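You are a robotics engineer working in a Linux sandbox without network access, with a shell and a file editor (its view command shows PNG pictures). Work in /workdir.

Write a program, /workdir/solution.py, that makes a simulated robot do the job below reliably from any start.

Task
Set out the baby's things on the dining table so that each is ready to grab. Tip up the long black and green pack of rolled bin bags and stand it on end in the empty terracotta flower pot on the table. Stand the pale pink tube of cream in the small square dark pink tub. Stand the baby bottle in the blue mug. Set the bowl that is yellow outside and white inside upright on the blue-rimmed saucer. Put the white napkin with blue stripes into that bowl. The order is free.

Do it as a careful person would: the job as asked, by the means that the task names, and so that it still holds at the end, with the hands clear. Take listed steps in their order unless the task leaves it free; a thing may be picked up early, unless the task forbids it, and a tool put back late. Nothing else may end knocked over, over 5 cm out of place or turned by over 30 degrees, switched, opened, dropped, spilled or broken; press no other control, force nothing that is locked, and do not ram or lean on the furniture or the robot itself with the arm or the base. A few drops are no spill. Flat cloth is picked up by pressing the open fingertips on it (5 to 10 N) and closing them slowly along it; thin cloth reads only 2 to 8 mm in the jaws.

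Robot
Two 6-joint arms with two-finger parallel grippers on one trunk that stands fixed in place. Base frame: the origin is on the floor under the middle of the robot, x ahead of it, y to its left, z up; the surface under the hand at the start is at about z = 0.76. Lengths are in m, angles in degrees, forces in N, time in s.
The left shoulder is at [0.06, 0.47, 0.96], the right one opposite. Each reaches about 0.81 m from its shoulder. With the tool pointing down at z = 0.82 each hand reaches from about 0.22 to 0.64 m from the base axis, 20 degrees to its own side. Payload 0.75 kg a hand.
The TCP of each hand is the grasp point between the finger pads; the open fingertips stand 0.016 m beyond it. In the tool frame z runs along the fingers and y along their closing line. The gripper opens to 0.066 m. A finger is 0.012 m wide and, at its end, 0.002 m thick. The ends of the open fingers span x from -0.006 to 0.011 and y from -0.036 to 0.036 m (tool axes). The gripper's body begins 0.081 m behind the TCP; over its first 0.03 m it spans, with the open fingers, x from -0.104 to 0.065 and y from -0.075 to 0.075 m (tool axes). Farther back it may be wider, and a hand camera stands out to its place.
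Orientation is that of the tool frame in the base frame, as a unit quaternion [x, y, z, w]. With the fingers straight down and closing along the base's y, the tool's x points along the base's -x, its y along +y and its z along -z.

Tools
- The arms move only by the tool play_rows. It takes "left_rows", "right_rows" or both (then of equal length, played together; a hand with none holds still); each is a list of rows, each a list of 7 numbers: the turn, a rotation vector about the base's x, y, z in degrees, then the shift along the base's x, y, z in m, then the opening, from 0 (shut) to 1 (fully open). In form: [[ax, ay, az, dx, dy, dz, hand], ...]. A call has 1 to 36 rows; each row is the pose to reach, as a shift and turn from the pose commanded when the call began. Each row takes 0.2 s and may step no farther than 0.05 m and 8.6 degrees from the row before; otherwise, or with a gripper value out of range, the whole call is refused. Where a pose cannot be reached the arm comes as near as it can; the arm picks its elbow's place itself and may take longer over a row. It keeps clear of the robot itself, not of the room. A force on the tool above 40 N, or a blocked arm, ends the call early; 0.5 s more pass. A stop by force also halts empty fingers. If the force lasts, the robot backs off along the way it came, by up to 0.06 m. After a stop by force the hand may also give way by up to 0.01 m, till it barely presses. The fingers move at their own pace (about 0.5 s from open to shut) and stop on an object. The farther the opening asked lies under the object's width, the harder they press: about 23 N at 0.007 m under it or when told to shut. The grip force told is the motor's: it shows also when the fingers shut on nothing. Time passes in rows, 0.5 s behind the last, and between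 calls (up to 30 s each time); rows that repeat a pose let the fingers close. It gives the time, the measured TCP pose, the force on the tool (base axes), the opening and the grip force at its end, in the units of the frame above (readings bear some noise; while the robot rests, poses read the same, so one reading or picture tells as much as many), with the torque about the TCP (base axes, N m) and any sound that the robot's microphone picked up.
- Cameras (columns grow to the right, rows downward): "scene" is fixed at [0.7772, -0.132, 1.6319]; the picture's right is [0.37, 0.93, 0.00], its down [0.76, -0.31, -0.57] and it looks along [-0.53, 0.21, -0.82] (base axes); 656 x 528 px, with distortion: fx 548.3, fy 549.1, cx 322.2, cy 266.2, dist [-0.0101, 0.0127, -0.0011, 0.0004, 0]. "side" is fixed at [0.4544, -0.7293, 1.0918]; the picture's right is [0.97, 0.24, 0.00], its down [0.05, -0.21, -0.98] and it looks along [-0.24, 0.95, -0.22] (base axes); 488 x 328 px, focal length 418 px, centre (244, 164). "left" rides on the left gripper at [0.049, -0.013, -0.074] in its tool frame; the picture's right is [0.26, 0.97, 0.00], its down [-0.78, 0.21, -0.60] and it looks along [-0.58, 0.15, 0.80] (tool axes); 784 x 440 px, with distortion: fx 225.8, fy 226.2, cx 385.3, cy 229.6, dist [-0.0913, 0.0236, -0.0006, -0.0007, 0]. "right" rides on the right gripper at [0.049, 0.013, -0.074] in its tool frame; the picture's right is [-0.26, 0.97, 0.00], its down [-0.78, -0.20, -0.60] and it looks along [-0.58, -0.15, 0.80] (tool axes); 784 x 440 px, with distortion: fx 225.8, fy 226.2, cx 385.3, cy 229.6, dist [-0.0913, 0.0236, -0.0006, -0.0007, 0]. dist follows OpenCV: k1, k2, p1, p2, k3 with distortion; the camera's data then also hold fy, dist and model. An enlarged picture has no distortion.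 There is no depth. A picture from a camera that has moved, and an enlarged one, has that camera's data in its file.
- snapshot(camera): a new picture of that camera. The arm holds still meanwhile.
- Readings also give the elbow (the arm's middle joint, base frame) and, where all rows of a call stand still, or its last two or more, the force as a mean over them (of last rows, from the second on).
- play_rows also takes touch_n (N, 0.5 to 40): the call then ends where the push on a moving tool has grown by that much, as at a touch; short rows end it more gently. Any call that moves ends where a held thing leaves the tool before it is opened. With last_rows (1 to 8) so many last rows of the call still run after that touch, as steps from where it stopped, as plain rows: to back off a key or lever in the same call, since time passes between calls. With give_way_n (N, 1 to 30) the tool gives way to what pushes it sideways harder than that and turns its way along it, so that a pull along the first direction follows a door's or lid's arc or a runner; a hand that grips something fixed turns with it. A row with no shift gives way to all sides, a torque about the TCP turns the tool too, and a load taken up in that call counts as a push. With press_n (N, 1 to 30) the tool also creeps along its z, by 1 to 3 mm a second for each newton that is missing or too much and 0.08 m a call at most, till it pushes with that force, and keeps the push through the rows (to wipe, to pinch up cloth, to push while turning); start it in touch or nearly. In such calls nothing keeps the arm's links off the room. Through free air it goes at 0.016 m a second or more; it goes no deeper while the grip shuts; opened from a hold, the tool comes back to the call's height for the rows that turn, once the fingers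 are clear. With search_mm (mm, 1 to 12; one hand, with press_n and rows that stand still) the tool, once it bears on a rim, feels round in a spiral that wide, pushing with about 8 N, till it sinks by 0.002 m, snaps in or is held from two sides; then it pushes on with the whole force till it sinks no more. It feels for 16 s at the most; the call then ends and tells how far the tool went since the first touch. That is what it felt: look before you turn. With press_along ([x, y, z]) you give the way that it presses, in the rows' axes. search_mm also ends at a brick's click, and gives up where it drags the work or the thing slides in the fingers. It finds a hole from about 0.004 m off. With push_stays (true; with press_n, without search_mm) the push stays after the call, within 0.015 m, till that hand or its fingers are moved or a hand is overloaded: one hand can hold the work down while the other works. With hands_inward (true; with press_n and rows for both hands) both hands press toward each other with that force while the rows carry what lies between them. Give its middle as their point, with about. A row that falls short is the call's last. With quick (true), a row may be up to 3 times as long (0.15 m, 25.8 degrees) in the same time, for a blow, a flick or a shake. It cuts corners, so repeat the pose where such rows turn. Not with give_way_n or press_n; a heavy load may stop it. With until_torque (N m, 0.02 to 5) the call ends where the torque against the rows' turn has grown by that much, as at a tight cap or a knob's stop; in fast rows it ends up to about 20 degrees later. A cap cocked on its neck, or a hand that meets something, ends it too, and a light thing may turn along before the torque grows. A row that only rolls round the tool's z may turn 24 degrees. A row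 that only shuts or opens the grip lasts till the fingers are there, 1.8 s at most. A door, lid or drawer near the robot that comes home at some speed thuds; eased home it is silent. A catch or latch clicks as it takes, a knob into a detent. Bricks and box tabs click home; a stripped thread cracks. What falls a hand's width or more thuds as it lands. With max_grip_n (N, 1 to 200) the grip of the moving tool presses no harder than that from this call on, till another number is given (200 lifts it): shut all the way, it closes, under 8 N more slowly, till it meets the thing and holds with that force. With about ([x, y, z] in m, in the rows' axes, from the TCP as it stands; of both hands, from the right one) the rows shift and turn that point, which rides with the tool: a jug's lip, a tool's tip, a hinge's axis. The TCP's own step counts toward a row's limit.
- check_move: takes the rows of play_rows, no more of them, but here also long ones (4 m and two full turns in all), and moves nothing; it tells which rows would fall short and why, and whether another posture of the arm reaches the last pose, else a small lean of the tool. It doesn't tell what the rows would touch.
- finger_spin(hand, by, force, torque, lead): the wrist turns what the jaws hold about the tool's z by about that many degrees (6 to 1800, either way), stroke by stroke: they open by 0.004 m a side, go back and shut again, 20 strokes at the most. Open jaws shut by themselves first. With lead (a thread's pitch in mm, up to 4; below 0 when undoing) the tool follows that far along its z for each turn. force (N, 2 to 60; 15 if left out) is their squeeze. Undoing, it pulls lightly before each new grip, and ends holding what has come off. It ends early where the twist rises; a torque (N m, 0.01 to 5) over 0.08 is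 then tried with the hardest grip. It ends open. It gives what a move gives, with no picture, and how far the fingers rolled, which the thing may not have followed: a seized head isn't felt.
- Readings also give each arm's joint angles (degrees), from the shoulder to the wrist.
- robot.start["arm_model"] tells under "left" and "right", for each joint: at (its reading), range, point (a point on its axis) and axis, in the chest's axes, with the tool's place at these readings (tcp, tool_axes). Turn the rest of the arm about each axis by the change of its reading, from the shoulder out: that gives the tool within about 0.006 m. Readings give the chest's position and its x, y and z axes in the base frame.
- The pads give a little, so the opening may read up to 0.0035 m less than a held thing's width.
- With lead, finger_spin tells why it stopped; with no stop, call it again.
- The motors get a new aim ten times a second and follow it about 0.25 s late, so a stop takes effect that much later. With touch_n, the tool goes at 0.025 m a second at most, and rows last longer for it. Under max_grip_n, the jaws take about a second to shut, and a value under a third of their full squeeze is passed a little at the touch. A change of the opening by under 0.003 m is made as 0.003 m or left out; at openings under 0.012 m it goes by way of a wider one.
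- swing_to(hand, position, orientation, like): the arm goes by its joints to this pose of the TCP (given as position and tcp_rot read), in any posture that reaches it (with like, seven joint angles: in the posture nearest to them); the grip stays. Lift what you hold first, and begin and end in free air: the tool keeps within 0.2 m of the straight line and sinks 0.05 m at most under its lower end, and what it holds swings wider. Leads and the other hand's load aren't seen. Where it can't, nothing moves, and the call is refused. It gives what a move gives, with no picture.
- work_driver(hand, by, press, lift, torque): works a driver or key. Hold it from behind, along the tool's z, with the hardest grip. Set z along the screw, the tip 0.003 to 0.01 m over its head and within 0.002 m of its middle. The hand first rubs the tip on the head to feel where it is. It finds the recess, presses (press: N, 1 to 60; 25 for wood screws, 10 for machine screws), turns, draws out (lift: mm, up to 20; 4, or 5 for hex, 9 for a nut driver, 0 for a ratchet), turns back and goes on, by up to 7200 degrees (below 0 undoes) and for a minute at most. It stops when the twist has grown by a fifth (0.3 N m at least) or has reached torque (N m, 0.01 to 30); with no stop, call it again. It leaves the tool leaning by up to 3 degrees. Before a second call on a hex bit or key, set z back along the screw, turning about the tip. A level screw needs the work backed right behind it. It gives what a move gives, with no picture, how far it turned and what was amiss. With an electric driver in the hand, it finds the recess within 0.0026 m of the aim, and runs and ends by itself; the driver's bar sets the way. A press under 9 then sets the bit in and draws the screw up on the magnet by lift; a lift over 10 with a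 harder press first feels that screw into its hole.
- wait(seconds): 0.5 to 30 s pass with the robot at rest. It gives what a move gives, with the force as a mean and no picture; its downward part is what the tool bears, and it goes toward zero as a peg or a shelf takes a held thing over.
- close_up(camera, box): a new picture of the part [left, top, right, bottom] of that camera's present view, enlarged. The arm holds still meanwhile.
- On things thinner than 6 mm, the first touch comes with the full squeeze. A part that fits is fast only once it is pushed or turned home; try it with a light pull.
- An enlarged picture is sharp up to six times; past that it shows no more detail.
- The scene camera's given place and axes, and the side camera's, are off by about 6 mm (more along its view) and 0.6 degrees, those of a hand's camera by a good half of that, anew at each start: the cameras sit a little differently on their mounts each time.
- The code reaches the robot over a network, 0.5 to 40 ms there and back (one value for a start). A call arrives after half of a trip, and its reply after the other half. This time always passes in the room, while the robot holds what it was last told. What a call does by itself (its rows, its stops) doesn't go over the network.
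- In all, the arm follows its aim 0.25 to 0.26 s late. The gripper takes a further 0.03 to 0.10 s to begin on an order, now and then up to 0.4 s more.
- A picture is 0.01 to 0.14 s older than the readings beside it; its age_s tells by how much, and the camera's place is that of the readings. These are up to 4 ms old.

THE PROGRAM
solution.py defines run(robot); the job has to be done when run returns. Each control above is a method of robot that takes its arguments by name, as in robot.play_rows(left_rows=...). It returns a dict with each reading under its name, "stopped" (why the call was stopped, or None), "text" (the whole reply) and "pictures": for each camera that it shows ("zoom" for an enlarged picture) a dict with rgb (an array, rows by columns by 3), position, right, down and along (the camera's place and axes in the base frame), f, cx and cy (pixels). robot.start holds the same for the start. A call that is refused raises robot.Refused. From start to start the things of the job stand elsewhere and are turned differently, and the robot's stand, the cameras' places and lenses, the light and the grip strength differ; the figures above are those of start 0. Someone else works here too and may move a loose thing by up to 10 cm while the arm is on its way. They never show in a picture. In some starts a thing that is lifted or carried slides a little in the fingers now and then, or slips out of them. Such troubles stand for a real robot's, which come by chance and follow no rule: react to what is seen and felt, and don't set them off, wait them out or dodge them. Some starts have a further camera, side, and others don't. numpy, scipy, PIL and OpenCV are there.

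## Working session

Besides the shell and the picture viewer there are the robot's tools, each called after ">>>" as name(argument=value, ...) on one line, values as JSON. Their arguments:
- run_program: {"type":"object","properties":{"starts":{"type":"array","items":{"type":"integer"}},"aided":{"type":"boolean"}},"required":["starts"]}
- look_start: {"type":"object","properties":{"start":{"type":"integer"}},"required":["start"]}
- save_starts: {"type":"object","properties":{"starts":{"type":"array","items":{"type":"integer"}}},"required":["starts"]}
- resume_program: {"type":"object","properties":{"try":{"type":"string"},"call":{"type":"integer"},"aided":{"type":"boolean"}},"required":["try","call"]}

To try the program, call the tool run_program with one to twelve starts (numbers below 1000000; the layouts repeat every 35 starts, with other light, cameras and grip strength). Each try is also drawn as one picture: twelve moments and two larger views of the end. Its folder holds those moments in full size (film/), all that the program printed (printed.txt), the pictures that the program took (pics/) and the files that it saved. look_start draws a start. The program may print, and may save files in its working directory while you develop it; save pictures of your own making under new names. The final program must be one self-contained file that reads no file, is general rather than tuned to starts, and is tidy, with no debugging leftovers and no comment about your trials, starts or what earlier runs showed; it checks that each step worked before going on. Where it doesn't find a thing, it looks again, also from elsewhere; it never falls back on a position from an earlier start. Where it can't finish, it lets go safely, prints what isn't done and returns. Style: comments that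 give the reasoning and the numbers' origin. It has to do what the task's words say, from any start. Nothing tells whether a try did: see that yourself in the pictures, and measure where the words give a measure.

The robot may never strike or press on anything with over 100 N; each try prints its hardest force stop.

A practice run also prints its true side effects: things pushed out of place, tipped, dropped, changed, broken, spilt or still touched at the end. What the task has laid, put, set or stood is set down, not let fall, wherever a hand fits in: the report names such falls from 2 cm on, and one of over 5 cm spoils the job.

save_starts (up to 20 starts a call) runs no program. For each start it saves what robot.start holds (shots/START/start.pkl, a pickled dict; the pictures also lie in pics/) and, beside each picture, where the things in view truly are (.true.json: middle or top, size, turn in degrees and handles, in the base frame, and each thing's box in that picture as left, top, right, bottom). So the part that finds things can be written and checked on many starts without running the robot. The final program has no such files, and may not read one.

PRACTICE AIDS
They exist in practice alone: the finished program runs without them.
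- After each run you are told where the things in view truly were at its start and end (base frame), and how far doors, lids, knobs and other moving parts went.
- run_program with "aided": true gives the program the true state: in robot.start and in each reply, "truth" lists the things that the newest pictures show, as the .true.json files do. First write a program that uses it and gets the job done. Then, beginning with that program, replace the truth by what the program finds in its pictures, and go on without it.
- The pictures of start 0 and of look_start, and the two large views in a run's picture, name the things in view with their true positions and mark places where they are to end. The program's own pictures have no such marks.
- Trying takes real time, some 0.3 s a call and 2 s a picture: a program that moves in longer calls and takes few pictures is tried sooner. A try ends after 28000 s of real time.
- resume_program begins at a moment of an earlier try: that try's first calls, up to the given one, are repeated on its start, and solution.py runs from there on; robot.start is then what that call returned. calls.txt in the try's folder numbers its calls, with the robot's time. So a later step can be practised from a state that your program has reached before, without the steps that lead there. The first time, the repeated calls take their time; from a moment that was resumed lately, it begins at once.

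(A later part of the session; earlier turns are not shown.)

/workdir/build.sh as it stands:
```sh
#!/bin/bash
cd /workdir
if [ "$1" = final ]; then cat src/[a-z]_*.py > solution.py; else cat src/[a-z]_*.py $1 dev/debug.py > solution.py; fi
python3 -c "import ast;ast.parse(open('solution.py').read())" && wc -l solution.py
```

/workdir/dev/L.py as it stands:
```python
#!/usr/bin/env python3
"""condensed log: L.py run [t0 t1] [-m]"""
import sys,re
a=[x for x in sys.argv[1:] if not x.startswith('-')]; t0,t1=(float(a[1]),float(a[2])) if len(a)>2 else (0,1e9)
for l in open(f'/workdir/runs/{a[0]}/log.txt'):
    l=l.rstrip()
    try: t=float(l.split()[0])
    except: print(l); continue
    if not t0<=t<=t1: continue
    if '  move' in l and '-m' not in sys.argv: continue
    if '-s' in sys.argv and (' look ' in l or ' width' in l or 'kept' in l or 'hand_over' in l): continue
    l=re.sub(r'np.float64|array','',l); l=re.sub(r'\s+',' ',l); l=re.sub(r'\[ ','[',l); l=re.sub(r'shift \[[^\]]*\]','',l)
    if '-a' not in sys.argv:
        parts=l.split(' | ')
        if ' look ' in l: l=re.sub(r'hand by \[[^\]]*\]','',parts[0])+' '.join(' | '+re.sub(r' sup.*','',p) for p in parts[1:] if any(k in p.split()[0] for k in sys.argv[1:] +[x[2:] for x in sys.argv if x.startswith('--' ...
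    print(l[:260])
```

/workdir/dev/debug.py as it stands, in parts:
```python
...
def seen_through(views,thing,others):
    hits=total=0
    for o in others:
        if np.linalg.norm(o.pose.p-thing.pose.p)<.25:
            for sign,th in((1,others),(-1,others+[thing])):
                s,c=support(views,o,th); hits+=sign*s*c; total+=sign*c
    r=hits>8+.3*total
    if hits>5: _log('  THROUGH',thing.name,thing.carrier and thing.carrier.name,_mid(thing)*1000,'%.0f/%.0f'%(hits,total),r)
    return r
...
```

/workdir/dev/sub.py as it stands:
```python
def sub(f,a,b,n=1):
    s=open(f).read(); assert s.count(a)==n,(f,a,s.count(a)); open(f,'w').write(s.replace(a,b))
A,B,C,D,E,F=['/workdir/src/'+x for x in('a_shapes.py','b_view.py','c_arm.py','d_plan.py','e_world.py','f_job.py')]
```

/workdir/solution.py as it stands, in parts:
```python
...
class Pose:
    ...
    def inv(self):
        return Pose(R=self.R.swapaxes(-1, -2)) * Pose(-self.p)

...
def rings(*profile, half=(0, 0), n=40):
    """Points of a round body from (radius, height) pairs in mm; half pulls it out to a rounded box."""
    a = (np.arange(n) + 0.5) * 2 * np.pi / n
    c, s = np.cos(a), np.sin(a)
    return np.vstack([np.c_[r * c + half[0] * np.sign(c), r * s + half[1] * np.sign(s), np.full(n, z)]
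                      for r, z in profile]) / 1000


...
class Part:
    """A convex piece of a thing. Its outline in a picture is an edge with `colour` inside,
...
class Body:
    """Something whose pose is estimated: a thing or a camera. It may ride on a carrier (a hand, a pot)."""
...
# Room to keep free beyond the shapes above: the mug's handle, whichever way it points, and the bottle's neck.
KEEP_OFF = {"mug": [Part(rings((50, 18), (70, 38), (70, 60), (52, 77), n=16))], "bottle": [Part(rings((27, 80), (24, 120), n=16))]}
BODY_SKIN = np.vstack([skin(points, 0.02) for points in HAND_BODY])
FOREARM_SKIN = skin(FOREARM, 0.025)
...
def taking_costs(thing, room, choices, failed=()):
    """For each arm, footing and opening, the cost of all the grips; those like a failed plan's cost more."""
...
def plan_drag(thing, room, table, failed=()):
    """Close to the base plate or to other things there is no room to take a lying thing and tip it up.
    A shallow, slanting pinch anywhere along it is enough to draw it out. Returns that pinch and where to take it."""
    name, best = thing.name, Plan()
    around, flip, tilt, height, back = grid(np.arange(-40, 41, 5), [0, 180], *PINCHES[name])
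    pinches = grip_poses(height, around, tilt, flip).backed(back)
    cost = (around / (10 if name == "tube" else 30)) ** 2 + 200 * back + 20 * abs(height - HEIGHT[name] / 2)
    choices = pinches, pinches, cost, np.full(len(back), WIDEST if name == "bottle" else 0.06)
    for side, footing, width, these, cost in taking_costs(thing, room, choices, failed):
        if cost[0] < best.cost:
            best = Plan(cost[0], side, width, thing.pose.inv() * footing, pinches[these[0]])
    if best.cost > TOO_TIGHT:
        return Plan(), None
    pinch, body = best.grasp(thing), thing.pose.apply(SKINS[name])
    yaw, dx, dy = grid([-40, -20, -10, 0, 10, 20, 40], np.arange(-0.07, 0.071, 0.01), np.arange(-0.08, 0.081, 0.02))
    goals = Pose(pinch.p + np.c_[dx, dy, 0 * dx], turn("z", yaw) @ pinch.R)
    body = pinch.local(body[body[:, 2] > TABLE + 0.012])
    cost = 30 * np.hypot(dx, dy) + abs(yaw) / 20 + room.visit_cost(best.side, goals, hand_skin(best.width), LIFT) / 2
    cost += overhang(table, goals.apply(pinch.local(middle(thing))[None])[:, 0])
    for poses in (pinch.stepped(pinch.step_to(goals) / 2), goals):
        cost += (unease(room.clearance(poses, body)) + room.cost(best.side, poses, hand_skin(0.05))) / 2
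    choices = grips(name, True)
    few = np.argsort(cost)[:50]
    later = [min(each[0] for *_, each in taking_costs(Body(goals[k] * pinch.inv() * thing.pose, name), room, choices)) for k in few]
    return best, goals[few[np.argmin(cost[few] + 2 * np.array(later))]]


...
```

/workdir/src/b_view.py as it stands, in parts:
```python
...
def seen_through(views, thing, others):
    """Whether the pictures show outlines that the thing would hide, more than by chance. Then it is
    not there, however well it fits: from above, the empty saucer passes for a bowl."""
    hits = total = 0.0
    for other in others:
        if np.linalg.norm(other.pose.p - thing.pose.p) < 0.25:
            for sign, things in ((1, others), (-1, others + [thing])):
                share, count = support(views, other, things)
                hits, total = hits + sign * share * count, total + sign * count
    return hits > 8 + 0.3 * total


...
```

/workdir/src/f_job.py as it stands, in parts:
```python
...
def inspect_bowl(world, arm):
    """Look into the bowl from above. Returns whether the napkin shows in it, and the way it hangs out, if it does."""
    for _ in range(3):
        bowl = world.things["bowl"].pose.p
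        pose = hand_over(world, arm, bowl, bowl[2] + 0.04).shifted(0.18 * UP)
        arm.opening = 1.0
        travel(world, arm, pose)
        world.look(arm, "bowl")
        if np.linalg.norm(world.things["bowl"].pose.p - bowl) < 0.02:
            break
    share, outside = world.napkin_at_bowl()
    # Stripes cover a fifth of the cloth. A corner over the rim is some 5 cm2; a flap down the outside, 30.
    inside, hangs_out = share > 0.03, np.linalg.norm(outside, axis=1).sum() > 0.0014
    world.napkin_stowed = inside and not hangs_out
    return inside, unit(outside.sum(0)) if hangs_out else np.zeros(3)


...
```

>>> run_program(starts=[82,88,85,89,87,44], aided=true)

```text
start 82: the program ran to its end; ended at 315 s after 190 calls; force stops 0; side effects: none; picture: runs/032_start82/film.png
truly, at the start (base frame, m): roll of bin bags middle [0.279, 0.16, 0.786], turned -90.0 degrees; flower pot top [0.401, 0.15, 0.767], turned -4.0 degrees; hand cream tube middle [0.296, -0.04, 0.815], turned -24.0 degrees; pink caddy top [0.424, 0.025, 0.764], turned -83.0 degrees; baby bottle middle [0.287, -0.15, 0.842], turned -61.0 degrees; tea mug top [0.418, -0.142, 0.765], turned 154.0 degrees; breakfast bowl middle [0.591, 0.056, 0.793], turned -99.0 degrees; saucer middle [0.316, 0.385, 0.769], turned 4.0 degrees; napkin middle [0.481, 0.421, 0.762], its own corners [[0.397, 0.47, 0.76], [0.397, 0.47, 0.761], [0.396, 0.469, 0.761], [0.397, 0.47, 0.761]], 28% lying open; tea mug middle [0.405, -0.136, 0.805], turned 154.0 degrees; sponge caddy middle [0.424, 0.025, 0.792], turned -83.0 degrees; flower pot middle [0.401, 0.15, 0.814], turned -4.0 degrees; tissue middle [0.425, 0.545, 0.837], its own corners [[0.336, 0.588, 0.828], [0.346, 0.481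, 0.837], [0.514, 0.503, 0.828], [0.504, 0.608, 0.836]], 84% lying open; tissue box middle [0.425, 0.545, 0.794], turned -90.0 degrees; pompom toy middle [0.634, 0.441, 0.79]; charm magnet middle [0.325, 0.694, 1.042], turned 0.0 degrees
truly, at the end (base frame, m): roll of bin bags middle [0.424, 0.15, 0.861], turned 165.0 degrees; flower pot top [0.401, 0.15, 0.767], turned -4.0 degrees; hand cream tube middle [0.425, 0.027, 0.819], turned 4.0 degrees; baby bottle middle [0.42, -0.141, 0.854], turned -81.0 degrees; tea mug top [0.418, -0.142, 0.765], turned 154.0 degrees; breakfast bowl middle [0.32, 0.383, 0.8], turned 130.0 degrees; saucer middle [0.316, 0.385, 0.769], turned 4.0 degrees; napkin middle [0.314, 0.393, 0.788], its own corners [[0.286, 0.424, 0.8], [0.304, 0.413, 0.783], [0.296, 0.418, 0.791], [0.28, 0.418, 0.804]], 8% lying open; charm magnet middle [0.27, 0.694, 1.023], turned 0.0 degrees; flower pot middle [0.401, 0.15, 0.814], turned -4.0 degrees; charm magnet middle [0.325, 0.694, 1.042], turned 0.0 degrees; tea mug middle [0.405, -0.136, 0.805], turned 154.0 degrees; tissue middle [0.425, 0.545, 0.837], its own corners [[0.336, 0.588, 0.828], [0.346, 0.481, 0.837], [0.514, 0.503, 0.828], [0.504, 0.608, 0.836]], 84% lying open; charm magnet middle [0.39, 0.694, 1.023], turned 0.0 degrees; tissue box middle [0.425, 0.545, 0.794], turned -90.0 degrees
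Trouble: stopped in row 13 (left hand): the held thing left the tool; the commanded pose is now the measured one
All five things are set out.

start 88: the program ran to its end; ended at 375 s after 218 calls; force stops 0; side effects: none; picture: runs/032_start88/film.png
truly, at the start (base frame, m): roll of bin bags middle [0.229, 0.11, 0.786], turned -90.0 degrees; flower pot top [0.348, 0.131, 0.767], turned -77.0 degrees; hand cream tube middle [0.317, -0.134, 0.815], turned 13.0 degrees; pink caddy top [0.371, -0.024, 0.764], turned 102.0 degrees; baby bottle middle [0.243, -0.116, 0.842], turned 106.0 degrees; tea mug top [0.507, -0.142, 0.765], turned 62.0 degrees; breakfast bowl middle [0.572, 0.136, 0.793], turned 90.0 degrees; saucer middle [0.253, 0.29, 0.769], turned -86.0 degrees; napkin middle [0.431, 0.371, 0.762], its own corners [[0.347, 0.42, 0.76], [0.347, 0.42, 0.761], [0.346, 0.419, 0.761], [0.347, 0.42, 0.761]], 28% lying open; sponge caddy middle [0.371, -0.024, 0.792], turned 102.0 degrees; flower pot middle [0.348, 0.131, 0.814], turned -77.0 degrees; tea mug middle [0.514, -0.129, 0.805], turned 62.0 degrees; tissue middle [0.375, 0.495, 0.837], its own corners [[0.286, 0.538, 0.828], [0.296, 0.431, 0.837], [0.464, 0.453, 0.828], [0.455, 0.558, 0.836]], 84% lying open; tissue box middle [0.375, 0.495, 0.794], turned -90.0 degrees; charm magnet middle [0.34, 0.644, 1.023], turned 0.0 degrees; charm magnet middle [0.275, 0.644, 1.042], turned 0.0 degrees
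truly, at the end (base frame, m): roll of bin bags middle [0.334, 0.111, 0.859], turned -118.0 degrees; hand cream tube middle [0.371, -0.023, 0.819], turned -65.0 degrees; pink caddy top [0.371, -0.024, 0.764], turned 102.0 degrees; baby bottle middle [0.506, -0.141, 0.854], turned 88.0 degrees; tea mug top [0.507, -0.142, 0.765], turned 61.0 degrees; breakfast bowl middle [0.254, 0.29, 0.8], turned -2.0 degrees; saucer middle [0.253, 0.29, 0.769], turned -86.0 degrees; napkin middle [0.255, 0.29, 0.786], its own corners [[0.27, 0.323, 0.784], [0.286, 0.308, 0.786], [0.285, 0.328, 0.797], [0.281, 0.327, 0.811]], 8% lying open; charm magnet middle [0.22, 0.644, 1.023], turned 0.0 degrees; charm magnet middle [0.275, 0.644, 1.042], turned 0.0 degrees; tissue middle [0.375, 0.495, 0.837], its own corners [[0.286, 0.538, 0.828], [0.296, 0.431, 0.837], [0.464, 0.453, 0.828], [0.455, 0.558, 0.836]], 84% lying open; flower pot middle [0.347, 0.131, 0.814], turned -75.0 degrees; charm magnet middle [0.34, 0.644, 1.023], turned 0.0 degrees; tissue box middle [0.375, 0.495, 0.794], turned -90.0 degrees; tea towel middle [0.238, 0.706, 1.124], its own corners [[0.139, 0.643, 1.121], [0.146, 0.643, 1.123], [0.144, 0.645, 1.123], [0.143, 0.656, 1.126]], 27% lying open; charm magnet middle [0.42, 0.644, 1.017], turned 0.0 degrees
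Trouble: stopped in row 13 (left hand): the held thing left the tool; the commanded pose is now the measured one
All five things are set out.

start 85: the program ran to its end; ended at 309 s after 191 calls; force stops 0; side effects: none; picture: runs/032_start85/film.png
truly, at the start (base frame, m): roll of bin bags middle [0.238, 0.146, 0.786], turned -99.0 degrees; flower pot top [0.471, 0.209, 0.767], turned 118.0 degrees; hand cream tube middle [0.245, 0.006, 0.815], turned -4.0 degrees; pink caddy top [0.398, 0.037, 0.764], turned -3.0 degrees; baby bottle middle [0.266, -0.099, 0.842], turned -14.0 degrees; tea mug top [0.402, -0.089, 0.765], turned -81.0 degrees; breakfast bowl middle [0.55, 0.038, 0.793], turned 93.0 degrees; saucer middle [0.27, 0.35, 0.769], turned -90.0 degrees; napkin middle [0.431, 0.421, 0.762], its own corners [[0.347, 0.47, 0.76], [0.347, 0.47, 0.761], [0.346, 0.469, 0.761], [0.347, 0.47, 0.761]], 28% lying open; tea mug middle [0.404, -0.103, 0.805], turned -81.0 degrees; sponge caddy middle [0.398, 0.037, 0.792], turned -3.0 degrees; flower pot middle [0.471, 0.209, 0.814], turned 118.0 degrees; tissue middle [0.375, 0.545, 0.837], its own corners [[0.286, 0.588, 0.828], [0.296, 0.481, 0.837], [0.464, 0.503, 0.828], [0.454, 0.608, 0.836]], 84% lying open; tissue box middle [0.375, 0.545, 0.794], turned -90.0 degrees; pompom toy middle [0.584, 0.441, 0.79]
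truly, at the end (base frame, m): roll of bin bags middle [0.487, 0.195, 0.861], turned -57.0 degrees; flower pot top [0.471, 0.209, 0.767], turned 118.0 degrees; hand cream tube middle [0.404, 0.042, 0.819], turned -6.0 degrees; baby bottle middle [0.4, -0.089, 0.854], turned -19.0 degrees; tea mug top [0.402, -0.089, 0.765], turned -82.0 degrees; breakfast bowl middle [0.272, 0.35, 0.8], turned -159.0 degrees; saucer middle [0.27, 0.35, 0.769], turned -90.0 degrees; napkin middle [0.262, 0.348, 0.791], its own corners [[0.301, 0.371, 0.783], [0.293, 0.374, 0.774], [0.266, 0.38, 0.778], [0.269, 0.41, 0.835]], 12% lying open; charm magnet middle [0.22, 0.694, 1.023], turned 0.0 degrees; tissue middle [0.375, 0.545, 0.837], its own corners [[0.286, 0.588, 0.828], [0.296, 0.481, 0.837], [0.464, 0.503, 0.828], [0.454, 0.608, 0.836]], 84% lying open; charm magnet middle [0.275, 0.694, 1.042], turned 0.0 degrees; tissue box middle [0.375, 0.545, 0.794], turned -90.0 degrees; flower pot middle [0.471, 0.209, 0.814], turned 118.0 degrees; charm magnet middle [0.34, 0.694, 1.023], turned 0.0 degrees; tea mug middle [0.404, -0.103, 0.805], turned -82.0 degrees; tea towel middle [0.238, 0.756, 1.124], its own corners [[0.139, 0.693, 1.121], [0.146, 0.693, 1.123], [0.144, 0.695, 1.123], [0.143, 0.706, 1.126]], 27% lying open
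All five things are set out.

start 89: the program ran to its end; ended at 319 s after 191 calls; force stops 0; side effects: none; picture: runs/032_start89/film.png
truly, at the start (base frame, m): roll of bin bags middle [0.223, 0.094, 0.786], turned 87.0 degrees; flower pot top [0.376, 0.171, 0.767], turned -94.0 degrees; hand cream tube middle [0.304, -0.045, 0.815], turned 4.0 degrees; pink caddy top [0.359, 0.032, 0.764], turned -111.0 degrees; baby bottle middle [0.231, -0.136, 0.842], turned -30.0 degrees; tea mug top [0.422, -0.112, 0.765], turned 10.0 degrees; breakfast bowl middle [0.538, 0.138, 0.793], turned -107.0 degrees; saucer middle [0.257, 0.349, 0.769], turned 176.0 degrees; napkin middle [0.431, 0.421, 0.762], its own corners [[0.347, 0.47, 0.76], [0.347, 0.47, 0.761], [0.346, 0.469, 0.761], [0.347, 0.47, 0.761]], 28% lying open; sponge caddy middle [0.359, 0.032, 0.792], turned -111.0 degrees; tea mug middle [0.436, -0.11, 0.805], turned 10.0 degrees; flower pot middle [0.376, 0.171, 0.814], turned -94.0 degrees
truly, at the end (base frame, m): roll of bin bags middle [0.387, 0.183, 0.853], turned -130.0 degrees; hand cream tube middle [0.359, 0.031, 0.819], turned 10.0 degrees; baby bottle middle [0.423, -0.11, 0.854], turned -18.0 degrees; tea mug top [0.422, -0.112, 0.765], turned 9.0 degrees; breakfast bowl middle [0.242, 0.348, 0.8], turned 165.0 degrees; saucer middle [0.251, 0.347, 0.769], turned 177.0 degrees; napkin middle [0.239, 0.355, 0.79], its own corners [[0.272, 0.379, 0.79], [0.266, 0.387, 0.794], [0.281, 0.388, 0.814], [0.286, 0.386, 0.826]], 10% lying open; flower pot middle [0.376, 0.171, 0.814], turned -94.0 degrees; tissue middle [0.375, 0.545, 0.837], its own corners [[0.286, 0.588, 0.828], [0.296, 0.481, 0.837], [0.465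, 0.503, 0.828], [0.455, 0.608, 0.836]], 84% lying open; charm magnet middle [0.22, 0.694, 1.023], turned 0.0 degrees; charm magnet middle [0.275, 0.694, 1.042], turned 0.0 degrees; tissue box middle [0.375, 0.545, 0.794], turned -90.0 degrees; charm magnet middle [0.34, 0.694, 1.023], turned 0.0 degrees; tea mug middle [0.436, -0.11, 0.805], turned 9.0 degrees; sponge caddy middle [0.359, 0.032, 0.792], turned -111.0 degrees; tea towel middle [0.238, 0.756, 1.124], its own corners [[0.139, 0.693, 1.121], [0.146, 0.693, 1.123], [0.144, 0.695, 1.123], [0.143, 0.706, 1.126]], 27% lying open
All five things are set out.

start 87: the program ran to its end; ended at 338 s after 204 calls; force stops 0; side effects: none; picture: runs/032_start87/film.png
truly, at the start (base frame, m): roll of bin bags middle [0.229, 0.11, 0.786], turned -90.0 degrees; flower pot top [0.37, 0.11, 0.767], turned -90.0 degrees; hand cream tube middle [0.281, -0.105, 0.815], turned -17.0 degrees; pink caddy top [0.307, -0.036, 0.764], turned 91.0 degrees; baby bottle middle [0.254, -0.207, 0.842], turned 116.0 degrees; tea mug top [0.465, -0.123, 0.765], turned -65.0 degrees; breakfast bowl middle [0.511, 0.017, 0.793], turned -89.0 degrees; saucer middle [0.27, 0.3, 0.769], turned -90.0 degrees; napkin middle [0.431, 0.371, 0.762], its own corners [[0.347, 0.42, 0.76], [0.347, 0.42, 0.761], [0.346, 0.419, 0.761], [0.347, 0.42, 0.761]], 28% lying open; sponge caddy middle [0.307, -0.036, 0.792], turned 91.0 degrees; flower pot middle [0.37, 0.11, 0.814], turned -90.0 degrees; tea mug middle [0.471, -0.136, 0.805], turned -65.0 degrees
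truly, at the end (base frame, m): roll of bin bags middle [0.387, 0.126, 0.861], turned -145.0 degrees; flower pot top [0.371, 0.11, 0.767], turned -89.0 degrees; hand cream tube middle [0.308, -0.033, 0.819], turned -19.0 degrees; pink caddy top [0.307, -0.036, 0.764], turned 91.0 degrees; baby bottle middle [0.466, -0.121, 0.854], turned 94.0 degrees; tea mug top [0.465, -0.123, 0.765], turned -65.0 degrees; breakfast bowl middle [0.273, 0.302, 0.8], turned 134.0 degrees; saucer middle [0.27, 0.3, 0.769], turned -90.0 degrees; napkin middle [0.269, 0.297, 0.792], its own corners [[0.306, 0.323, 0.806], [0.3, 0.326, 0.783], [0.273, 0.33, 0.785], [0.317, 0.298, 0.795]], 12% lying open; charm magnet middle [0.22, 0.644, 1.023], turned 0.0 degrees; charm magnet middle [0.275, 0.644, 1.042], turned 0.0 degrees; tissue middle [0.375, 0.495, 0.837], its own corners [[0.286, 0.538, 0.828], [0.296, 0.431, 0.837], [0.464, 0.453, 0.828], [0.454, 0.558, 0.836]], 84% lying open; charm magnet middle [0.34, 0.644, 1.023], turned 0.0 degrees; tissue box middle [0.375, 0.495, 0.794], turned -90.0 degrees; flower pot middle [0.371, 0.11, 0.814], turned -89.0 degrees; tea towel middle [0.238, 0.706, 1.124], its own corners [[0.139, 0.643, 1.121], [0.146, 0.643, 1.123], [0.144, 0.645, 1.123], [0.143, 0.656, 1.126]], 27% lying open
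Trouble: stopped in row 7 (left hand): the held thing left the tool; the commanded pose is now the measured one
All five things are set out.

start 44: the program ran to its end; ended at 265 s after 173 calls; force stops 0; side effects: none; picture: runs/032_start44/film.png
truly, at the start (base frame, m): roll of bin bags middle [0.279, 0.16, 0.786], turned -90.0 degrees; flower pot top [0.502, 0.204, 0.767], turned -67.0 degrees; hand cream tube middle [0.343, 0.108, 0.815], turned -178.0 degrees; pink caddy top [0.405, 0.007, 0.764], turned -70.0 degrees; baby bottle middle [0.329, -0.112, 0.842], turned 115.0 degrees; tea mug top [0.419, -0.149, 0.765], turned 91.0 degrees; breakfast bowl middle [0.553, -0.066, 0.793], turned -6.0 degrees; saucer middle [0.314, 0.356, 0.769], turned -90.0 degrees; napkin middle [0.481, 0.421, 0.762], its own corners [[0.397, 0.47, 0.76], [0.397, 0.47, 0.761], [0.396, 0.469, 0.761], [0.397, 0.47, 0.761]], 28% lying open; tea mug middle [0.419, -0.135, 0.805], turned 91.0 degrees; sponge caddy middle [0.405, 0.007, 0.792], turned -70.0 degrees; flower pot middle [0.502, 0.204, 0.814], turned -67.0 degrees
truly, at the end (base frame, m): roll of bin bags middle [0.52, 0.19, 0.861], turned -48.0 degrees; flower pot top [0.503, 0.205, 0.767], turned -69.0 degrees; hand cream tube middle [0.407, 0.007, 0.819], turned 162.0 degrees; pink caddy top [0.405, 0.007, 0.764], turned -70.0 degrees; baby bottle middle [0.419, -0.148, 0.854], turned 82.0 degrees; tea mug top [0.419, -0.149, 0.765], turned 91.0 degrees; breakfast bowl middle [0.313, 0.355, 0.8], turned -114.0 degrees; saucer middle [0.314, 0.356, 0.769], turned -90.0 degrees; napkin middle [0.336, 0.345, 0.807], its own corners [[0.385, 0.39, 0.781], [0.358, 0.374, 0.798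], [0.35, 0.361, 0.793], [0.326, 0.406, 0.808]], 14% lying open; charm magnet middle [0.27, 0.694, 1.023], turned 0.0 degrees; charm magnet middle [0.325, 0.694, 1.042], turned 0.0 degrees; tea mug middle [0.419, -0.135, 0.805], turned 91.0 degrees; tissue middle [0.425, 0.545, 0.837], its own corners [[0.336, 0.588, 0.828], [0.346, 0.481, 0.837], [0.515, 0.503, 0.828], [0.505, 0.608, 0.836]], 84% lying open; tissue box middle [0.425, 0.545, 0.794], turned -90.0 degrees; charm magnet middle [0.39, 0.694, 1.023], turned 0.0 degrees; flower pot middle [0.503, 0.205, 0.814], turned -69.0 degrees
All five things are set out.
```

```bash
cd /workdir && grep -h "THROUGH" runs/032_*/log.txt | cut -c1-150 | head -30; grep "BOWL" runs/032_*/log.txt | cut -c1-220; ls runs/032_start44/*.jpg | tail -4; python3 dev/L.py 032_start89 255 330 -m --bowl --saucer | cut -c1-220
```

```text
255.8 #167   THROUGH bowl saucer [313.9 353.2 801.3] 6/84 False
264.0 #171   THROUGH bowl saucer [315.6 351.7 803. ] 8/47 False
264.0 #173   THROUGH bottle mug [ 419.5 -148.8  853.6] 7/30 False
106.4 #73   THROUGH bottle mug [ 423.2 -147.1  853.8] 8/37 False
241.9 #157   THROUGH bottle mug [ 425.6 -149.3  853.6] 10/18 False
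241.9 #159   THROUGH bottle mug [ 425.3 -149.4  853.5] 11/27 False
248.6 #162   THROUGH bowl saucer [330.4 378.1 800.9] 8/82 False
306.9 #184   THROUGH bowl saucer [329.9 377.2 800.4] 7/85 False
314.0 #188   THROUGH bottle mug [ 425.5 -149.3  853.7] 6/14 False
314.0 #188   THROUGH bowl saucer [329.7 378.5 800.3] 7/46 False
314.0 #190   THROUGH bottle mug [ 425.3 -149.7  853.4] 10/27 False
111.2 #76   THROUGH bottle mug [407.5 -91.4 853.9] 7/39 False
217.2 #143   THROUGH bowl left [277.  350.9 811.3] 13/63 False
223.1 #150   THROUGH bowl left [283.3 352.6 818.9] 9/66 False
235.8 #163   THROUGH bowl saucer [286.2 351.2 798.3] 9/73 False
303.6 #186   THROUGH bowl saucer [284.8 351.4 801.4] 15/87 False
308.5 #189   THROUGH bottle mug [407.1 -92.2 853.7] 6/17 False
308.5 #189   THROUGH bowl saucer [284.9 351.8 802.5] 11/59 False
308.5 #191   THROUGH bowl saucer [284.9 351.9 802.6] 6/27 False
162.4 #104   THROUGH bottle mug [ 464.4 -123.1  852.7] 8/30 False
162.4 #106   THROUGH bottle mug [ 464.  -123.5  852.9] 10/32 False
327.4 #198   THROUGH bowl saucer [267.  302.6 799.7] 20/88 False
336.1 #202   THROUGH bottle mug [ 464.7 -122.8  853.8] 6/30 False
336.1 #202   THROUGH bowl saucer [267.7 302.3 801.2] 16/64 False
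336.1 #204   THROUGH bottle mug [ 464.5 -123.1  853.3] 9/31 False
336.1 #204   THROUGH bowl saucer [268.2 303.3 801. ] 6/29 False
296.4 #181   THROUGH bowl saucer [253.  295.9 801.8] 5/65 False
296.4 #183   THROUGH bottle mug [ 508.5 -137.4  853.2] 6/28 False
301.3 #186   THROUGH bowl saucer [253.2 296.4 802.1] 7/88 False
370.9 #213   THROUGH bowl saucer [251.9 296.  801.8] 9/88 False
runs/032_start44/log.txt:255.8 #167 BOWL share 0.178 out 12.8 cm2 [10.7 -3.8  0. ] table 0 [[0.396, 0.316, 0.799], [0.381, 0.395, 0.802], [0.296, 0.394, 0.801], [0.311, 0.301, 0.809]]
runs/032_start82/log.txt:248.6 #162 BOWL share 0.000 out 1.0 cm2 [0.3 0.9 0. ] table 2975 [[0.557, 0.369, 0.772], [0.534, 0.474, 0.772], [0.411, 0.46, 0.76], [0.434, 0.358, 0.76]]
runs/032_start82/log.txt:306.9 #184 BOWL share 0.122 out 0.0 cm2 [0. 0. 0.] table 0 [[0.347, 0.421, 0.815], [0.286, 0.424, 0.8], [0.274, 0.354, 0.807], [0.339, 0.347, 0.788]]
runs/032_start85/log.txt:303.6 #186 BOWL share 0.291 out 0.0 cm2 [0. 0. 0.] table 0 [[0.32, 0.343, 0.803], [0.285, 0.406, 0.82], [0.222, 0.372, 0.815], [0.25, 0.3, 0.817]]
runs/032_start87/log.txt:327.4 #198 BOWL share 0.199 out 0.0 cm2 [0. 0. 0.] table 0 [[0.324, 0.284, 0.811], [0.287, 0.348, 0.794], [0.234, 0.34, 0.806], [0.233, 0.264, 0.81]]
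runs/032_start88/log.txt:301.3 #186 BOWL share 0.000 out 0.0 cm2 [0. 0. 0.] table 2336 [[0.484, 0.319, 0.761], [0.478, 0.423, 0.762], [0.375, 0.411, 0.763], [0.39, 0.312, 0.76]]
runs/032_start88/log.txt:370.9 #213 BOWL share 0.078 out 0.0 cm2 [0. 0. 0.] table 0 [[0.298, 0.279, 0.799], [0.285, 0.328, 0.797], [0.206, 0.296, 0.796], [0.204, 0.282, 0.799]]
runs/032_start89/log.txt:309.1 #185 BOWL share 0.247 out 0.0 cm2 [0. 0. 0.] table 0 [[0.278, 0.331, 0.787], [0.286, 0.386, 0.826], [0.206, 0.391, 0.82], [0.194, 0.328, 0.803]]
runs/032_start44/look033.jpg
runs/032_start44/look034.jpg
runs/032_start44/look035.jpg
runs/032_start44/look036.jpg
256.1 #167 move left to [437.6 415. 784. ] tilt 0 len 22 top 806 err [0. 0.1 0.1] [-0.6 0.7 -1.3] w 65.9
258.2 #168 press [437.6 416.1 775.3] w 65.9 [0.9, -0.6, 9.5]
267.2 #169 press [438.1 416.2 775.4] w 1.9 [1.5, -0.3, 12.8]
271.8 #171 press [439.6 415.4 775.2] w 65.9 [-13.9, 1.0, 10.8]
282.7 #172 press [441.7 415.5 775.1] w 3.0 [-2.5, -0.3, 13.1]
287.4 #174 move left to [441.7 415.5 1090. ] tilt 0 len 315 top 1090 err [-0.2 -0.2 -0.1] [1.8 1. 2.8] w 1.9
287.4 #174 hand_over [242.1 349.6 807.1] closing [-0. -1. 0.]
294.0 #176 move left to [242.1 349.6 1097.1] tilt 0 len 212 top 1097 err [-0.3 -0.2 0.2] [-1.3 -0.1 1.8] w 1.9
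294.0 #178 look 38 left  [-4.2 2.3 0.6]  | bowl* err [-0.2 1.1 0.4] tilt 1/0 z 0.800  | pack* err [-0.2 7.5 -1.7] tilt 18/114 z 0.853 
298.0 #179 move left to [242.1 349.6 907.1] tilt 0 len 192 top 1099 err [0. 0.6 -0.5] [-3.7 1. -1.2] w 1.9
300.8 #180 move left to [239.9 349. 807.7] tilt 0 len 98 top 906 err [-0. -0.3 0. ] [-1.6 0.8 1.6] w 1.9
303.7 #181 width 40 -> 40.0 force 0.0 hand moved [0.1 0.2 -0.2]
306.4 #182 move left to [238.4 349.9 909. ] tilt 0 len 100 top 909 err [-0.1 -0.1 -0.4] [2.1 -1.5 -1.2] w 40.0
306.4 #182 hand_over [239.9 349. 807.7] closing [-0. -1. 0.]
309.1 #183 move left to [239.9 349. 987.7] tilt 0 len 80 top 988 err [0. -0. 0.1] [1.8 -0.2 -0. ] w 65.9
309.1 #185 THROUGH bowl saucer [239.4 348. 800. ] 13/75 False
309.1 #185 look 39 left  [-0.4 -0. -0.2]  | bowl* err [-1.1 0.8 0. ] tilt 2/0 z 0.800  | pack* err [-0.4 7.7 -1.7] tilt 18/114 z 0.853 
309.1 #185 BOWL share 0.247 out 0.0 cm2 [0. 0. 0.] table 0 [[0.278, 0.331, 0.787], [0.286, 0.386, 0.826], [0.206, 0.391, 0.82], [0.194, 0.328, 0.803]]
318.6 #187 move left to [170. 320. 1060.] tilt 0 len 106 top 1060 err [0.3 -0.1 0.1] [0.6 0.2 0.4] w 65.9
318.6 #189 THROUGH bottle mug [422.3 -108.9 853.7] 13/21 False
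318.6 #189 THROUGH bowl saucer [240.5 348.6 800.8] 9/78 False
318.6 #189 look 40 left  [2.4 0.1 0.4]  | bowl* err [-0.2 1.3 0.8] tilt 2/0 z 0.800  | pack* err [-0.8 7.2 -1. ] tilt 19/114 z 0.853 
318.6 #191 THROUGH bottle mug [422.6 -108.4 854.1] 15/32 False
318.6 #191 look 41 right  [-0.9 -3.6 2.1]  | bowl* err [0. 1.2 1.1] tilt 1/0 z 0.800  | pack* err [-0.5 6.7 -0.7] tilt 19/114 z 0.853 
318.6 #191 PRINT All five things are set out.
318.6 #191 END real 1327 s {'play_rows': (103, 1137), 'snapshotleft': (35, 41), 'snapshotright': (11, 15), 'snapshotscene': (42, 55)}
```

View /workdir/runs/032_start44/film.png

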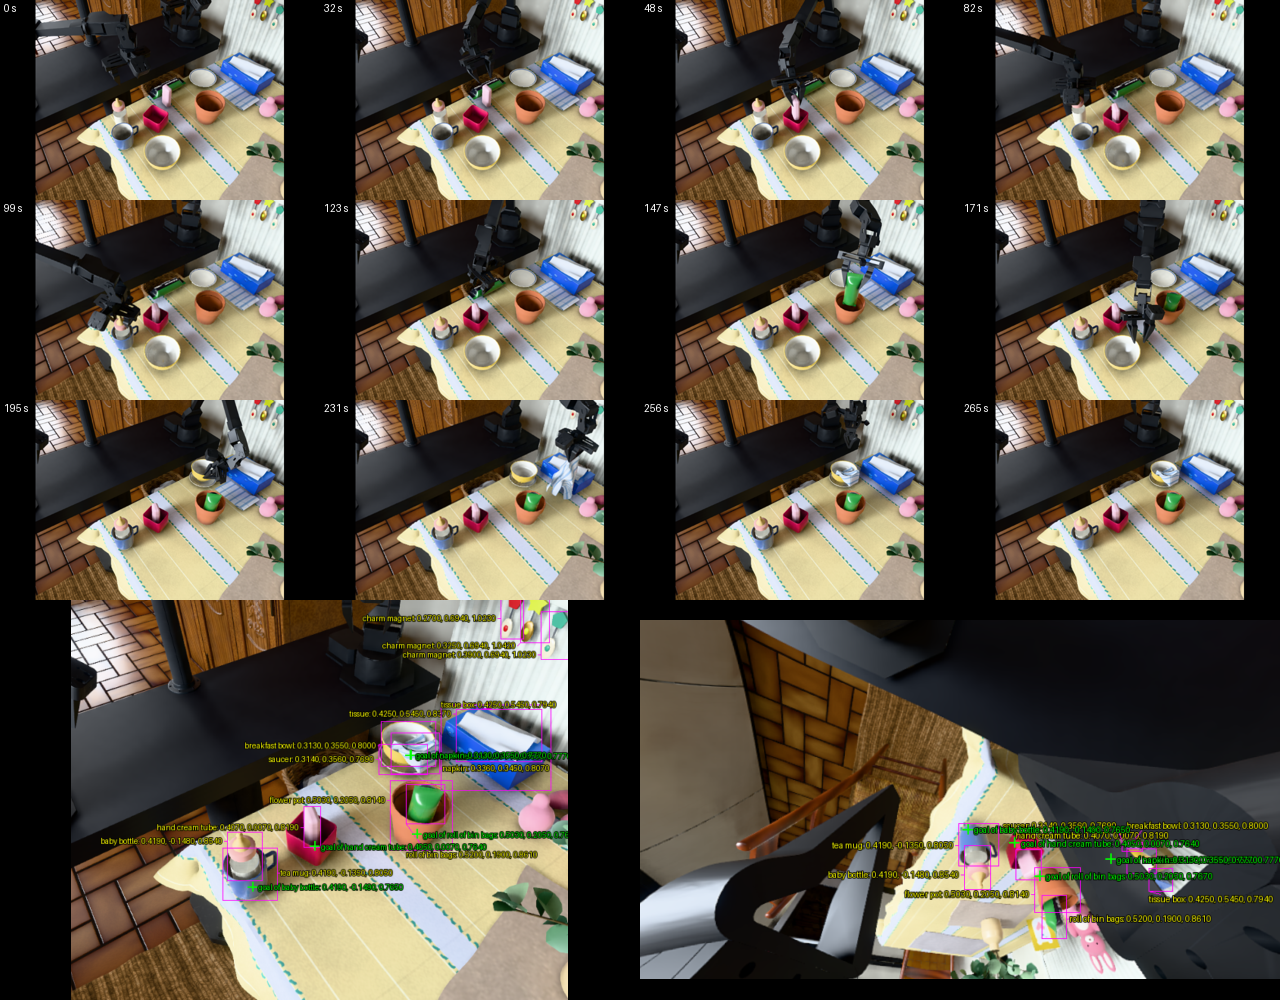

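```bash
cd /workdir && ls runs/032_start44/pics | grep png | tail -8 && python3 - <<'E'
import cv2,glob,numpy as np
d='runs/032_start44/pics/'
sc=sorted(glob.glob(d+'*scene.png')); lf=sorted(glob.glob(d+'*left.png'))
a=cv2.imread(sc[-1])[140:250,385:505]; a=cv2.resize(a,None,fx=5,fy=5,interpolation=cv2.INTER_CUBIC)
b=cv2.imread(lf[-2])[40:315,230:540]; b=cv2.resize(b,None,fx=2,fy=2,interpolation=cv2.INTER_CUBIC)
cv2.imwrite('view/n44.png',np.hstack([a,b]))
E
grep -h "BOWL" runs/01[67]_*/log.txt runs/025_*/log.txt runs/031_*/log.txt | awk '$4+0>=0' | awk '{print $5,$7}' | awk '$1>0.03{print $2}' | sort -n | tr '\n' ' '
```

```text
179_scene.png
180_left.png
187_scene.png
188_left.png
191_scene.png
192_left.png
193_scene.png
194_right.png
0.0 0.0 0.0 0.0 0.0 0.0 0.0 0.0 0.0 0.0 0.0 0.0 0.0 0.0 0.0 0.0 0.0 0.0 0.0 0.0 0.0 0.0 0.0 0.0 0.0 0.0 0.0 0.0 0.0 0.0 0.0 0.0 0.0 0.0 0.0 0.2 0.7 2.1 2.9 6.1 6.6 11.8 15.1 15.5 26.1 26.1 
```

View /workdir/view/n44.png

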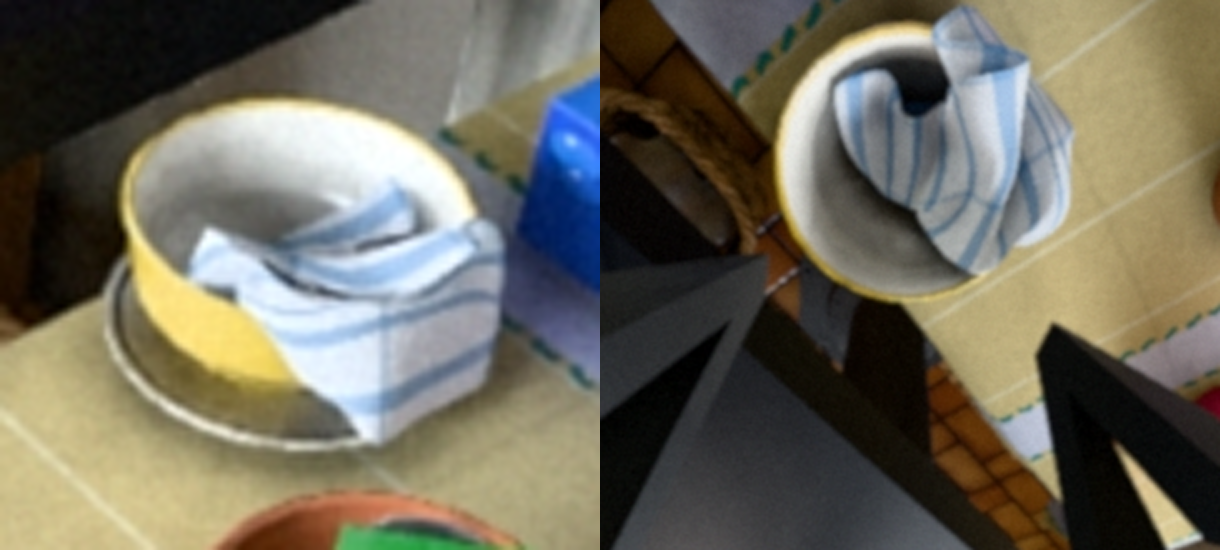

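```bash
cd /workdir && python3 dev/L.py 032_start89 196 245 -m --bowl --saucer -u | cut -c1-250
```

```text
197.1 #120 move left to [388.6 189.1 909. ] tilt 55 len 83 top 992 err [-0.3 0.1 0.4] [-2.6 0.4 2.1] w 45.9
198.6 #121 move left to [388.6 189.1 902. ] tilt 55 len 9 top 911 err [-0.6 -0.4 0. ] [0.8 -2.6 4.1] w 45.9
199.9 #122 move left to [388.6 189.1 902. ] tilt 55 len 5 top 906 err [-0.7 -0.5 0. ] [0.8 -2.4 4. ] w 45.9
202.4 #123 width 66 -> 65.9 force 0.1 hand moved [-0. -0.1 0.1]
204.6 #124 move left to [420.4 225.2 940.1] tilt 56 len 60 top 940 err [0.4 0.3 -0.4] [0. 3.1 -2.2] w 65.9
204.6 #126 seek pack 0.44 1.9s ->0.51 by [-4.7 -0.3 0.4] tilt 16
204.6 #126 look 27 left  [0.5 1.2 -1.6]  | pack* err [-0.4 9. -2.3] tilt 18/114 z 0.853 sup tube 0.84/29 sup bottle 0.79/26 sup pack 0.66/43
204.6 #126 PLAN bowl left cost 2.5 (([-0. , -27.3, -96.2]), ([0., 61., 56.]), ([0. , -27.6, -96.1]), (0.036))
213.0 #128 move left to [536.1 215.5 903.8] tilt 16 len 120 top 936 err [-0.1 0. -0.3] [1.1 0.2 -1.9] w 65.9
213.0 #130 look 28 left  [-0.5 0.8 -0.3]  | pack* err [-0.3 8.5 -2.3] tilt 18/114 z 0.853 sup tube 0.00/0 sup bottle 0.79/26 sup pack 0.00/0
214.8 #131 move left to [536. 215.4 873.8] tilt 16 len 28 top 902 err [-0. -0.1 -0.4] [-2.1 0.9 -0.2] w 36.0
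214.8 #133 look 29 left  [0.3 0.4 -0.3]  | pack* err [-0.1 8.2 -2.4] tilt 18/114 z 0.853 sup tube 0.93/11 sup bottle 0.80/26 sup pack 0.00/0
216.6 #134 move left to [536.3 207.2 845. ] tilt 16 len 30 top 873 err [0.1 -0. 0.2] [0.1 -0.9 0.9] w 36.0
216.6 #136 look 30 left  [-0. -0.2 -0. ]  | pack* err [-0.4 8.3 -2.4] tilt 18/114 z 0.853 sup tube 1.00/13 sup bottle 0.78/26 sup pack 0.00/0
218.5 #137 move left to [536.4 199.1 816.1] tilt 16 len 31 top 846 err [0. 0.1 -0.1] [-0.1 -0. -1.5] w 36.0
220.2 #138 width 0 -> 3.4 force 33.3 hand moved [0.3 -0.2 -0.7]
221.9 #139 move left to [536.6 198.9 843.9] tilt 16 len 30 top 844 err [0.6 1.6 -0.1] [-4.1 1. -13.7] w 3.4
221.9 #141 look 31 left  [-0.2 0.1 -0.1]  | bowl* err [-1.3 0. -1.6] tilt 2/3 z 0.810  | pack* err [-0.4 8.9 -2.4] tilt 18/114 z 0.853 sup tube 0.99/11 sup bottle 0.78/26 sup bowl 0.81/25 sup pack 0.00/0
232.1 #143 move left to [312.7 338. 853.9] tilt 14 len 635 top 997 err [0.1 -0.1 -0.2] [-2.4 0.6 -0.3] w 3.4
232.1 #145 look 32 left  [4.8 -3.6 7.7]  | bowl* err [10.9 2. 11.8] tilt 2/3 z 0.823  | pack* err [-1.2 8.4 -2.2] tilt 17/114 z 0.853 sup tube 1.00/15 sup bottle 0.79/26 sup bowl 0.68/22 sup pack 0.70/31
233.8 #146 move left to [309.8 333.6 847. ] tilt 15 len 15 top 861 err [0.1 -0.1 -0.1] [-0.7 -0.3 -1.7] w 3.4
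233.8 #148 look 33 left  [-0.4 -0.3 -0.5]  | bowl* err [17.3 3.9 14.8] tilt 2/4 z 0.810  | pack* err [-0.8 8.5 -2.3] tilt 17/114 z 0.853 sup tube 1.00/15 sup bottle 0.82/26 sup bowl 0.74/23 sup pack 0.69/30
235.4 #149 move left to [304.5 334.3 843.8] tilt 15 len 5 top 845 err [0.2 0.4 -0.1] [0.3 -0.1 -0.4] w 3.4
235.4 #151 look 34 left  [-0.3 -0.3 -0.2]  | bowl* err [20.2 5.1 16.9] tilt 1/2 z 0.808  | pack* err [-0.4 8.8 -2.2] tilt 17/114 z 0.853 sup tube 1.00/15 sup bottle 0.86/26 sup bowl 0.74/21 sup pack 0.68/31
237.1 #152 move left to [301.2 335.5 831.9] tilt 15 len 12 top 843 err [-0.1 -0.7 -0.2] [3.9 0.9 3.5] w 3.5
238.3 #153 move left to [301.2 335.5 831.9] tilt 15 len 5 top 835 err [-0.4 -0.4 0.1] [1. 0.2 1.3] w 3.8
238.3 #155 look 35 left  [-0.5 0.1 0.4]  | bowl* err [19.4 4.7 16.1] tilt 4/5 z 0.802  | pack* err [0. 9. -2.1] tilt 17/114 z 0.853 sup tube 1.00/15 sup bottle 0.83/26 sup bowl 0.83/20 sup pack 0.70/31
240.1 #156 move left to [296.4 335. 825.8] tilt 11 len 9 top 834 err [-0.4 -1. 0.5] [3.2 -0.5 7. ] w 5.0
241.8 #157 move left to [296.4 335. 818.8] tilt 11 len 14 top 833 err [-0.5 -0.8 0.1] [2.5 -3.5 2.1] w 9.9
243.1 #158 move left to [296.4 335. 818.8] tilt 11 len 5 top 821 err [-0.1 0.5 0.1] [-1. -1.8 0.3] w 10.2
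244.8 #159 width 36 -> 36.3 force 0.1 hand moved [-11.2 6.6 -11.9]
```

```bash
cd /workdir && python3 - <<'E'
import sys; sys.path.insert(0,'dev')
from sub import *
sub(B,'return hits > 8 + 0.3 * total','return hits > 12 + 0.3 * total')
sub(F,'''A corner over the rim is some 5 cm2; a flap down the outside, 30.
    inside, hangs_out = share > 0.03, np.linalg.norm(outside, axis=1).sum() > 0.0014''','''A corner over the rim shows as some 5 cm2; a flap down the outside, 12 or more.
    inside, hangs_out = share > 0.03, np.linalg.norm(outside, axis=1).sum() > 0.0008''')
sub('/workdir/dev/debug.py','r=hits>8+.3*total','r=hits>12+.3*total')
E
```

```text
(no output)
```

>>> save_starts(starts=[1003,2417,5521,9876,12345,23456,48211,77777,100001,154321,234567,300010,412399,500000,587654,650123,765432,876543,912345,999999])

```text
shots/1003: start.pkl, pics/000_scene.true.json, pics/000_right.true.json, pics/000_left.true.json, pics/000_side.true.json
shots/2417: start.pkl, pics/000_scene.true.json, pics/000_right.true.json, pics/000_left.true.json, pics/000_side.true.json
shots/5521: start.pkl, pics/000_scene.true.json, pics/000_right.true.json, pics/000_left.true.json, pics/000_side.true.json
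shots/9876: start.pkl, pics/000_scene.true.json, pics/000_right.true.json, pics/000_left.true.json, pics/000_side.true.json
shots/12345: start.pkl, pics/000_scene.true.json, pics/000_right.true.json, pics/000_left.true.json, pics/000_side.true.json
shots/23456: start.pkl, pics/000_scene.true.json, pics/000_right.true.json, pics/000_left.true.json, pics/000_side.true.json
shots/48211: start.pkl, pics/000_scene.true.json, pics/000_right.true.json, pics/000_left.true.json, pics/000_side.true.json
shots/77777: start.pkl, pics/000_scene.true.json, pics/000_right.true.json, pics/000_left.true.json, pics/000_side.true.json
shots/100001: start.pkl, pics/000_scene.true.json, pics/000_right.true.json, pics/000_left.true.json, pics/000_side.true.json
shots/154321: start.pkl, pics/000_scene.true.json, pics/000_right.true.json, pics/000_left.true.json, pics/000_side.true.json
shots/234567: start.pkl, pics/000_scene.true.json, pics/000_right.true.json, pics/000_left.true.json, pics/000_side.true.json
shots/300010: start.pkl, pics/000_scene.true.json, pics/000_right.true.json, pics/000_left.true.json, pics/000_side.true.json
shots/412399: start.pkl, pics/000_scene.true.json, pics/000_right.true.json, pics/000_left.true.json, pics/000_side.true.json
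shots/500000: start.pkl, pics/000_scene.true.json, pics/000_right.true.json, pics/000_left.true.json, pics/000_side.true.json
shots/587654: start.pkl, pics/000_scene.true.json, pics/000_right.true.json, pics/000_left.true.json, pics/000_side.true.json
shots/650123: start.pkl, pics/000_scene.true.json, pics/000_right.true.json, pics/000_left.true.json, pics/000_side.true.json
shots/765432: start.pkl, pics/000_scene.true.json, pics/000_right.true.json, pics/000_left.true.json, pics/000_side.true.json
shots/876543: start.pkl, pics/000_scene.true.json, pics/000_right.true.json, pics/000_left.true.json, pics/000_side.true.json
shots/912345: start.pkl, pics/000_scene.true.json, pics/000_right.true.json, pics/000_left.true.json, pics/000_side.true.json
shots/999999: start.pkl, pics/000_scene.true.json, pics/000_right.true.json, pics/000_left.true.json, pics/000_side.true.json
```

```bash
cd /workdir && grep -n "hits > 12" src/b_view.py && grep -n "0.0008" src/f_job.py && ./build.sh final && head -20 solution.py && grep -n -i "debug\|truth\|open(\|pickle\|start [0-9]\|trial\|earlier" solution.py; awk 'length>130 {print FNR": "length}' solution.py
```

```text
368:    return hits > 12 + 0.3 * total
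317:    inside, hangs_out = share > 0.03, np.linalg.norm(outside, axis=1).sum() > 0.0008
1638 solution.py
"""Set out the baby's things: pack into the pot, tube into the tub, bottle into the mug, bowl onto
the saucer, napkin into the bowl.

Each thing is known by its shape and colours. Its pose is found by laying its outline on the edges in the
pictures; the same fit corrects the cameras and the hands, which lie some way from where they are read.
Grips and routes are chosen by their clearance. The hand looks again before it closes and before it lets
go, and a step that fails is taken up anew from what the pictures then show.
"""
import copy

import cv2
import numpy as np
from scipy.spatial import ConvexHull
from scipy.spatial.transform import Rotation

TABLE = 0.76                    # height of the table top (task sheet)
UP = np.array([0.0, 0.0, 1.0])


# ---------------------------------------------------------------- geometry
754: 131
994: 132
```

```bash
cd /workdir && python3 - <<'E'
import sys; sys.path.insert(0,'dev')
from sub import *
sub(D,'''KEEP_OFF = {"mug": [Part(rings((50, 18), (70, 38), (70, 60), (52, 77), n=16))], "bottle":''','''KEEP_OFF = {"mug": [Part(rings((50, 18), (70, 38), (70, 60), (52, 77), n=16))],
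            "bottle":''')
sub(D,'''    later = [min(each[0] for *_, each in taking_costs(Body(goals[k] * pinch.inv() * thing.pose, name), room, choices)) for k in few]
''','''    drawn = [Body(goals[k] * pinch.inv() * thing.pose, name) for k in few]
    later = [min(costs[0] for *_, costs in taking_costs(each, room, choices)) for each in drawn]
''')
E
./build.sh final && rm -rf src_v6 && cp -r src src_v6 && md5sum solution.py && ls runs | sed 's/.*start//' | sort -n | uniq | awk '$1>=100' | tr '\n' ' '
```

```text
1640 solution.py
53beca7bd5f04b9e4e1911fd6f7679c1  solution.py
100 
```

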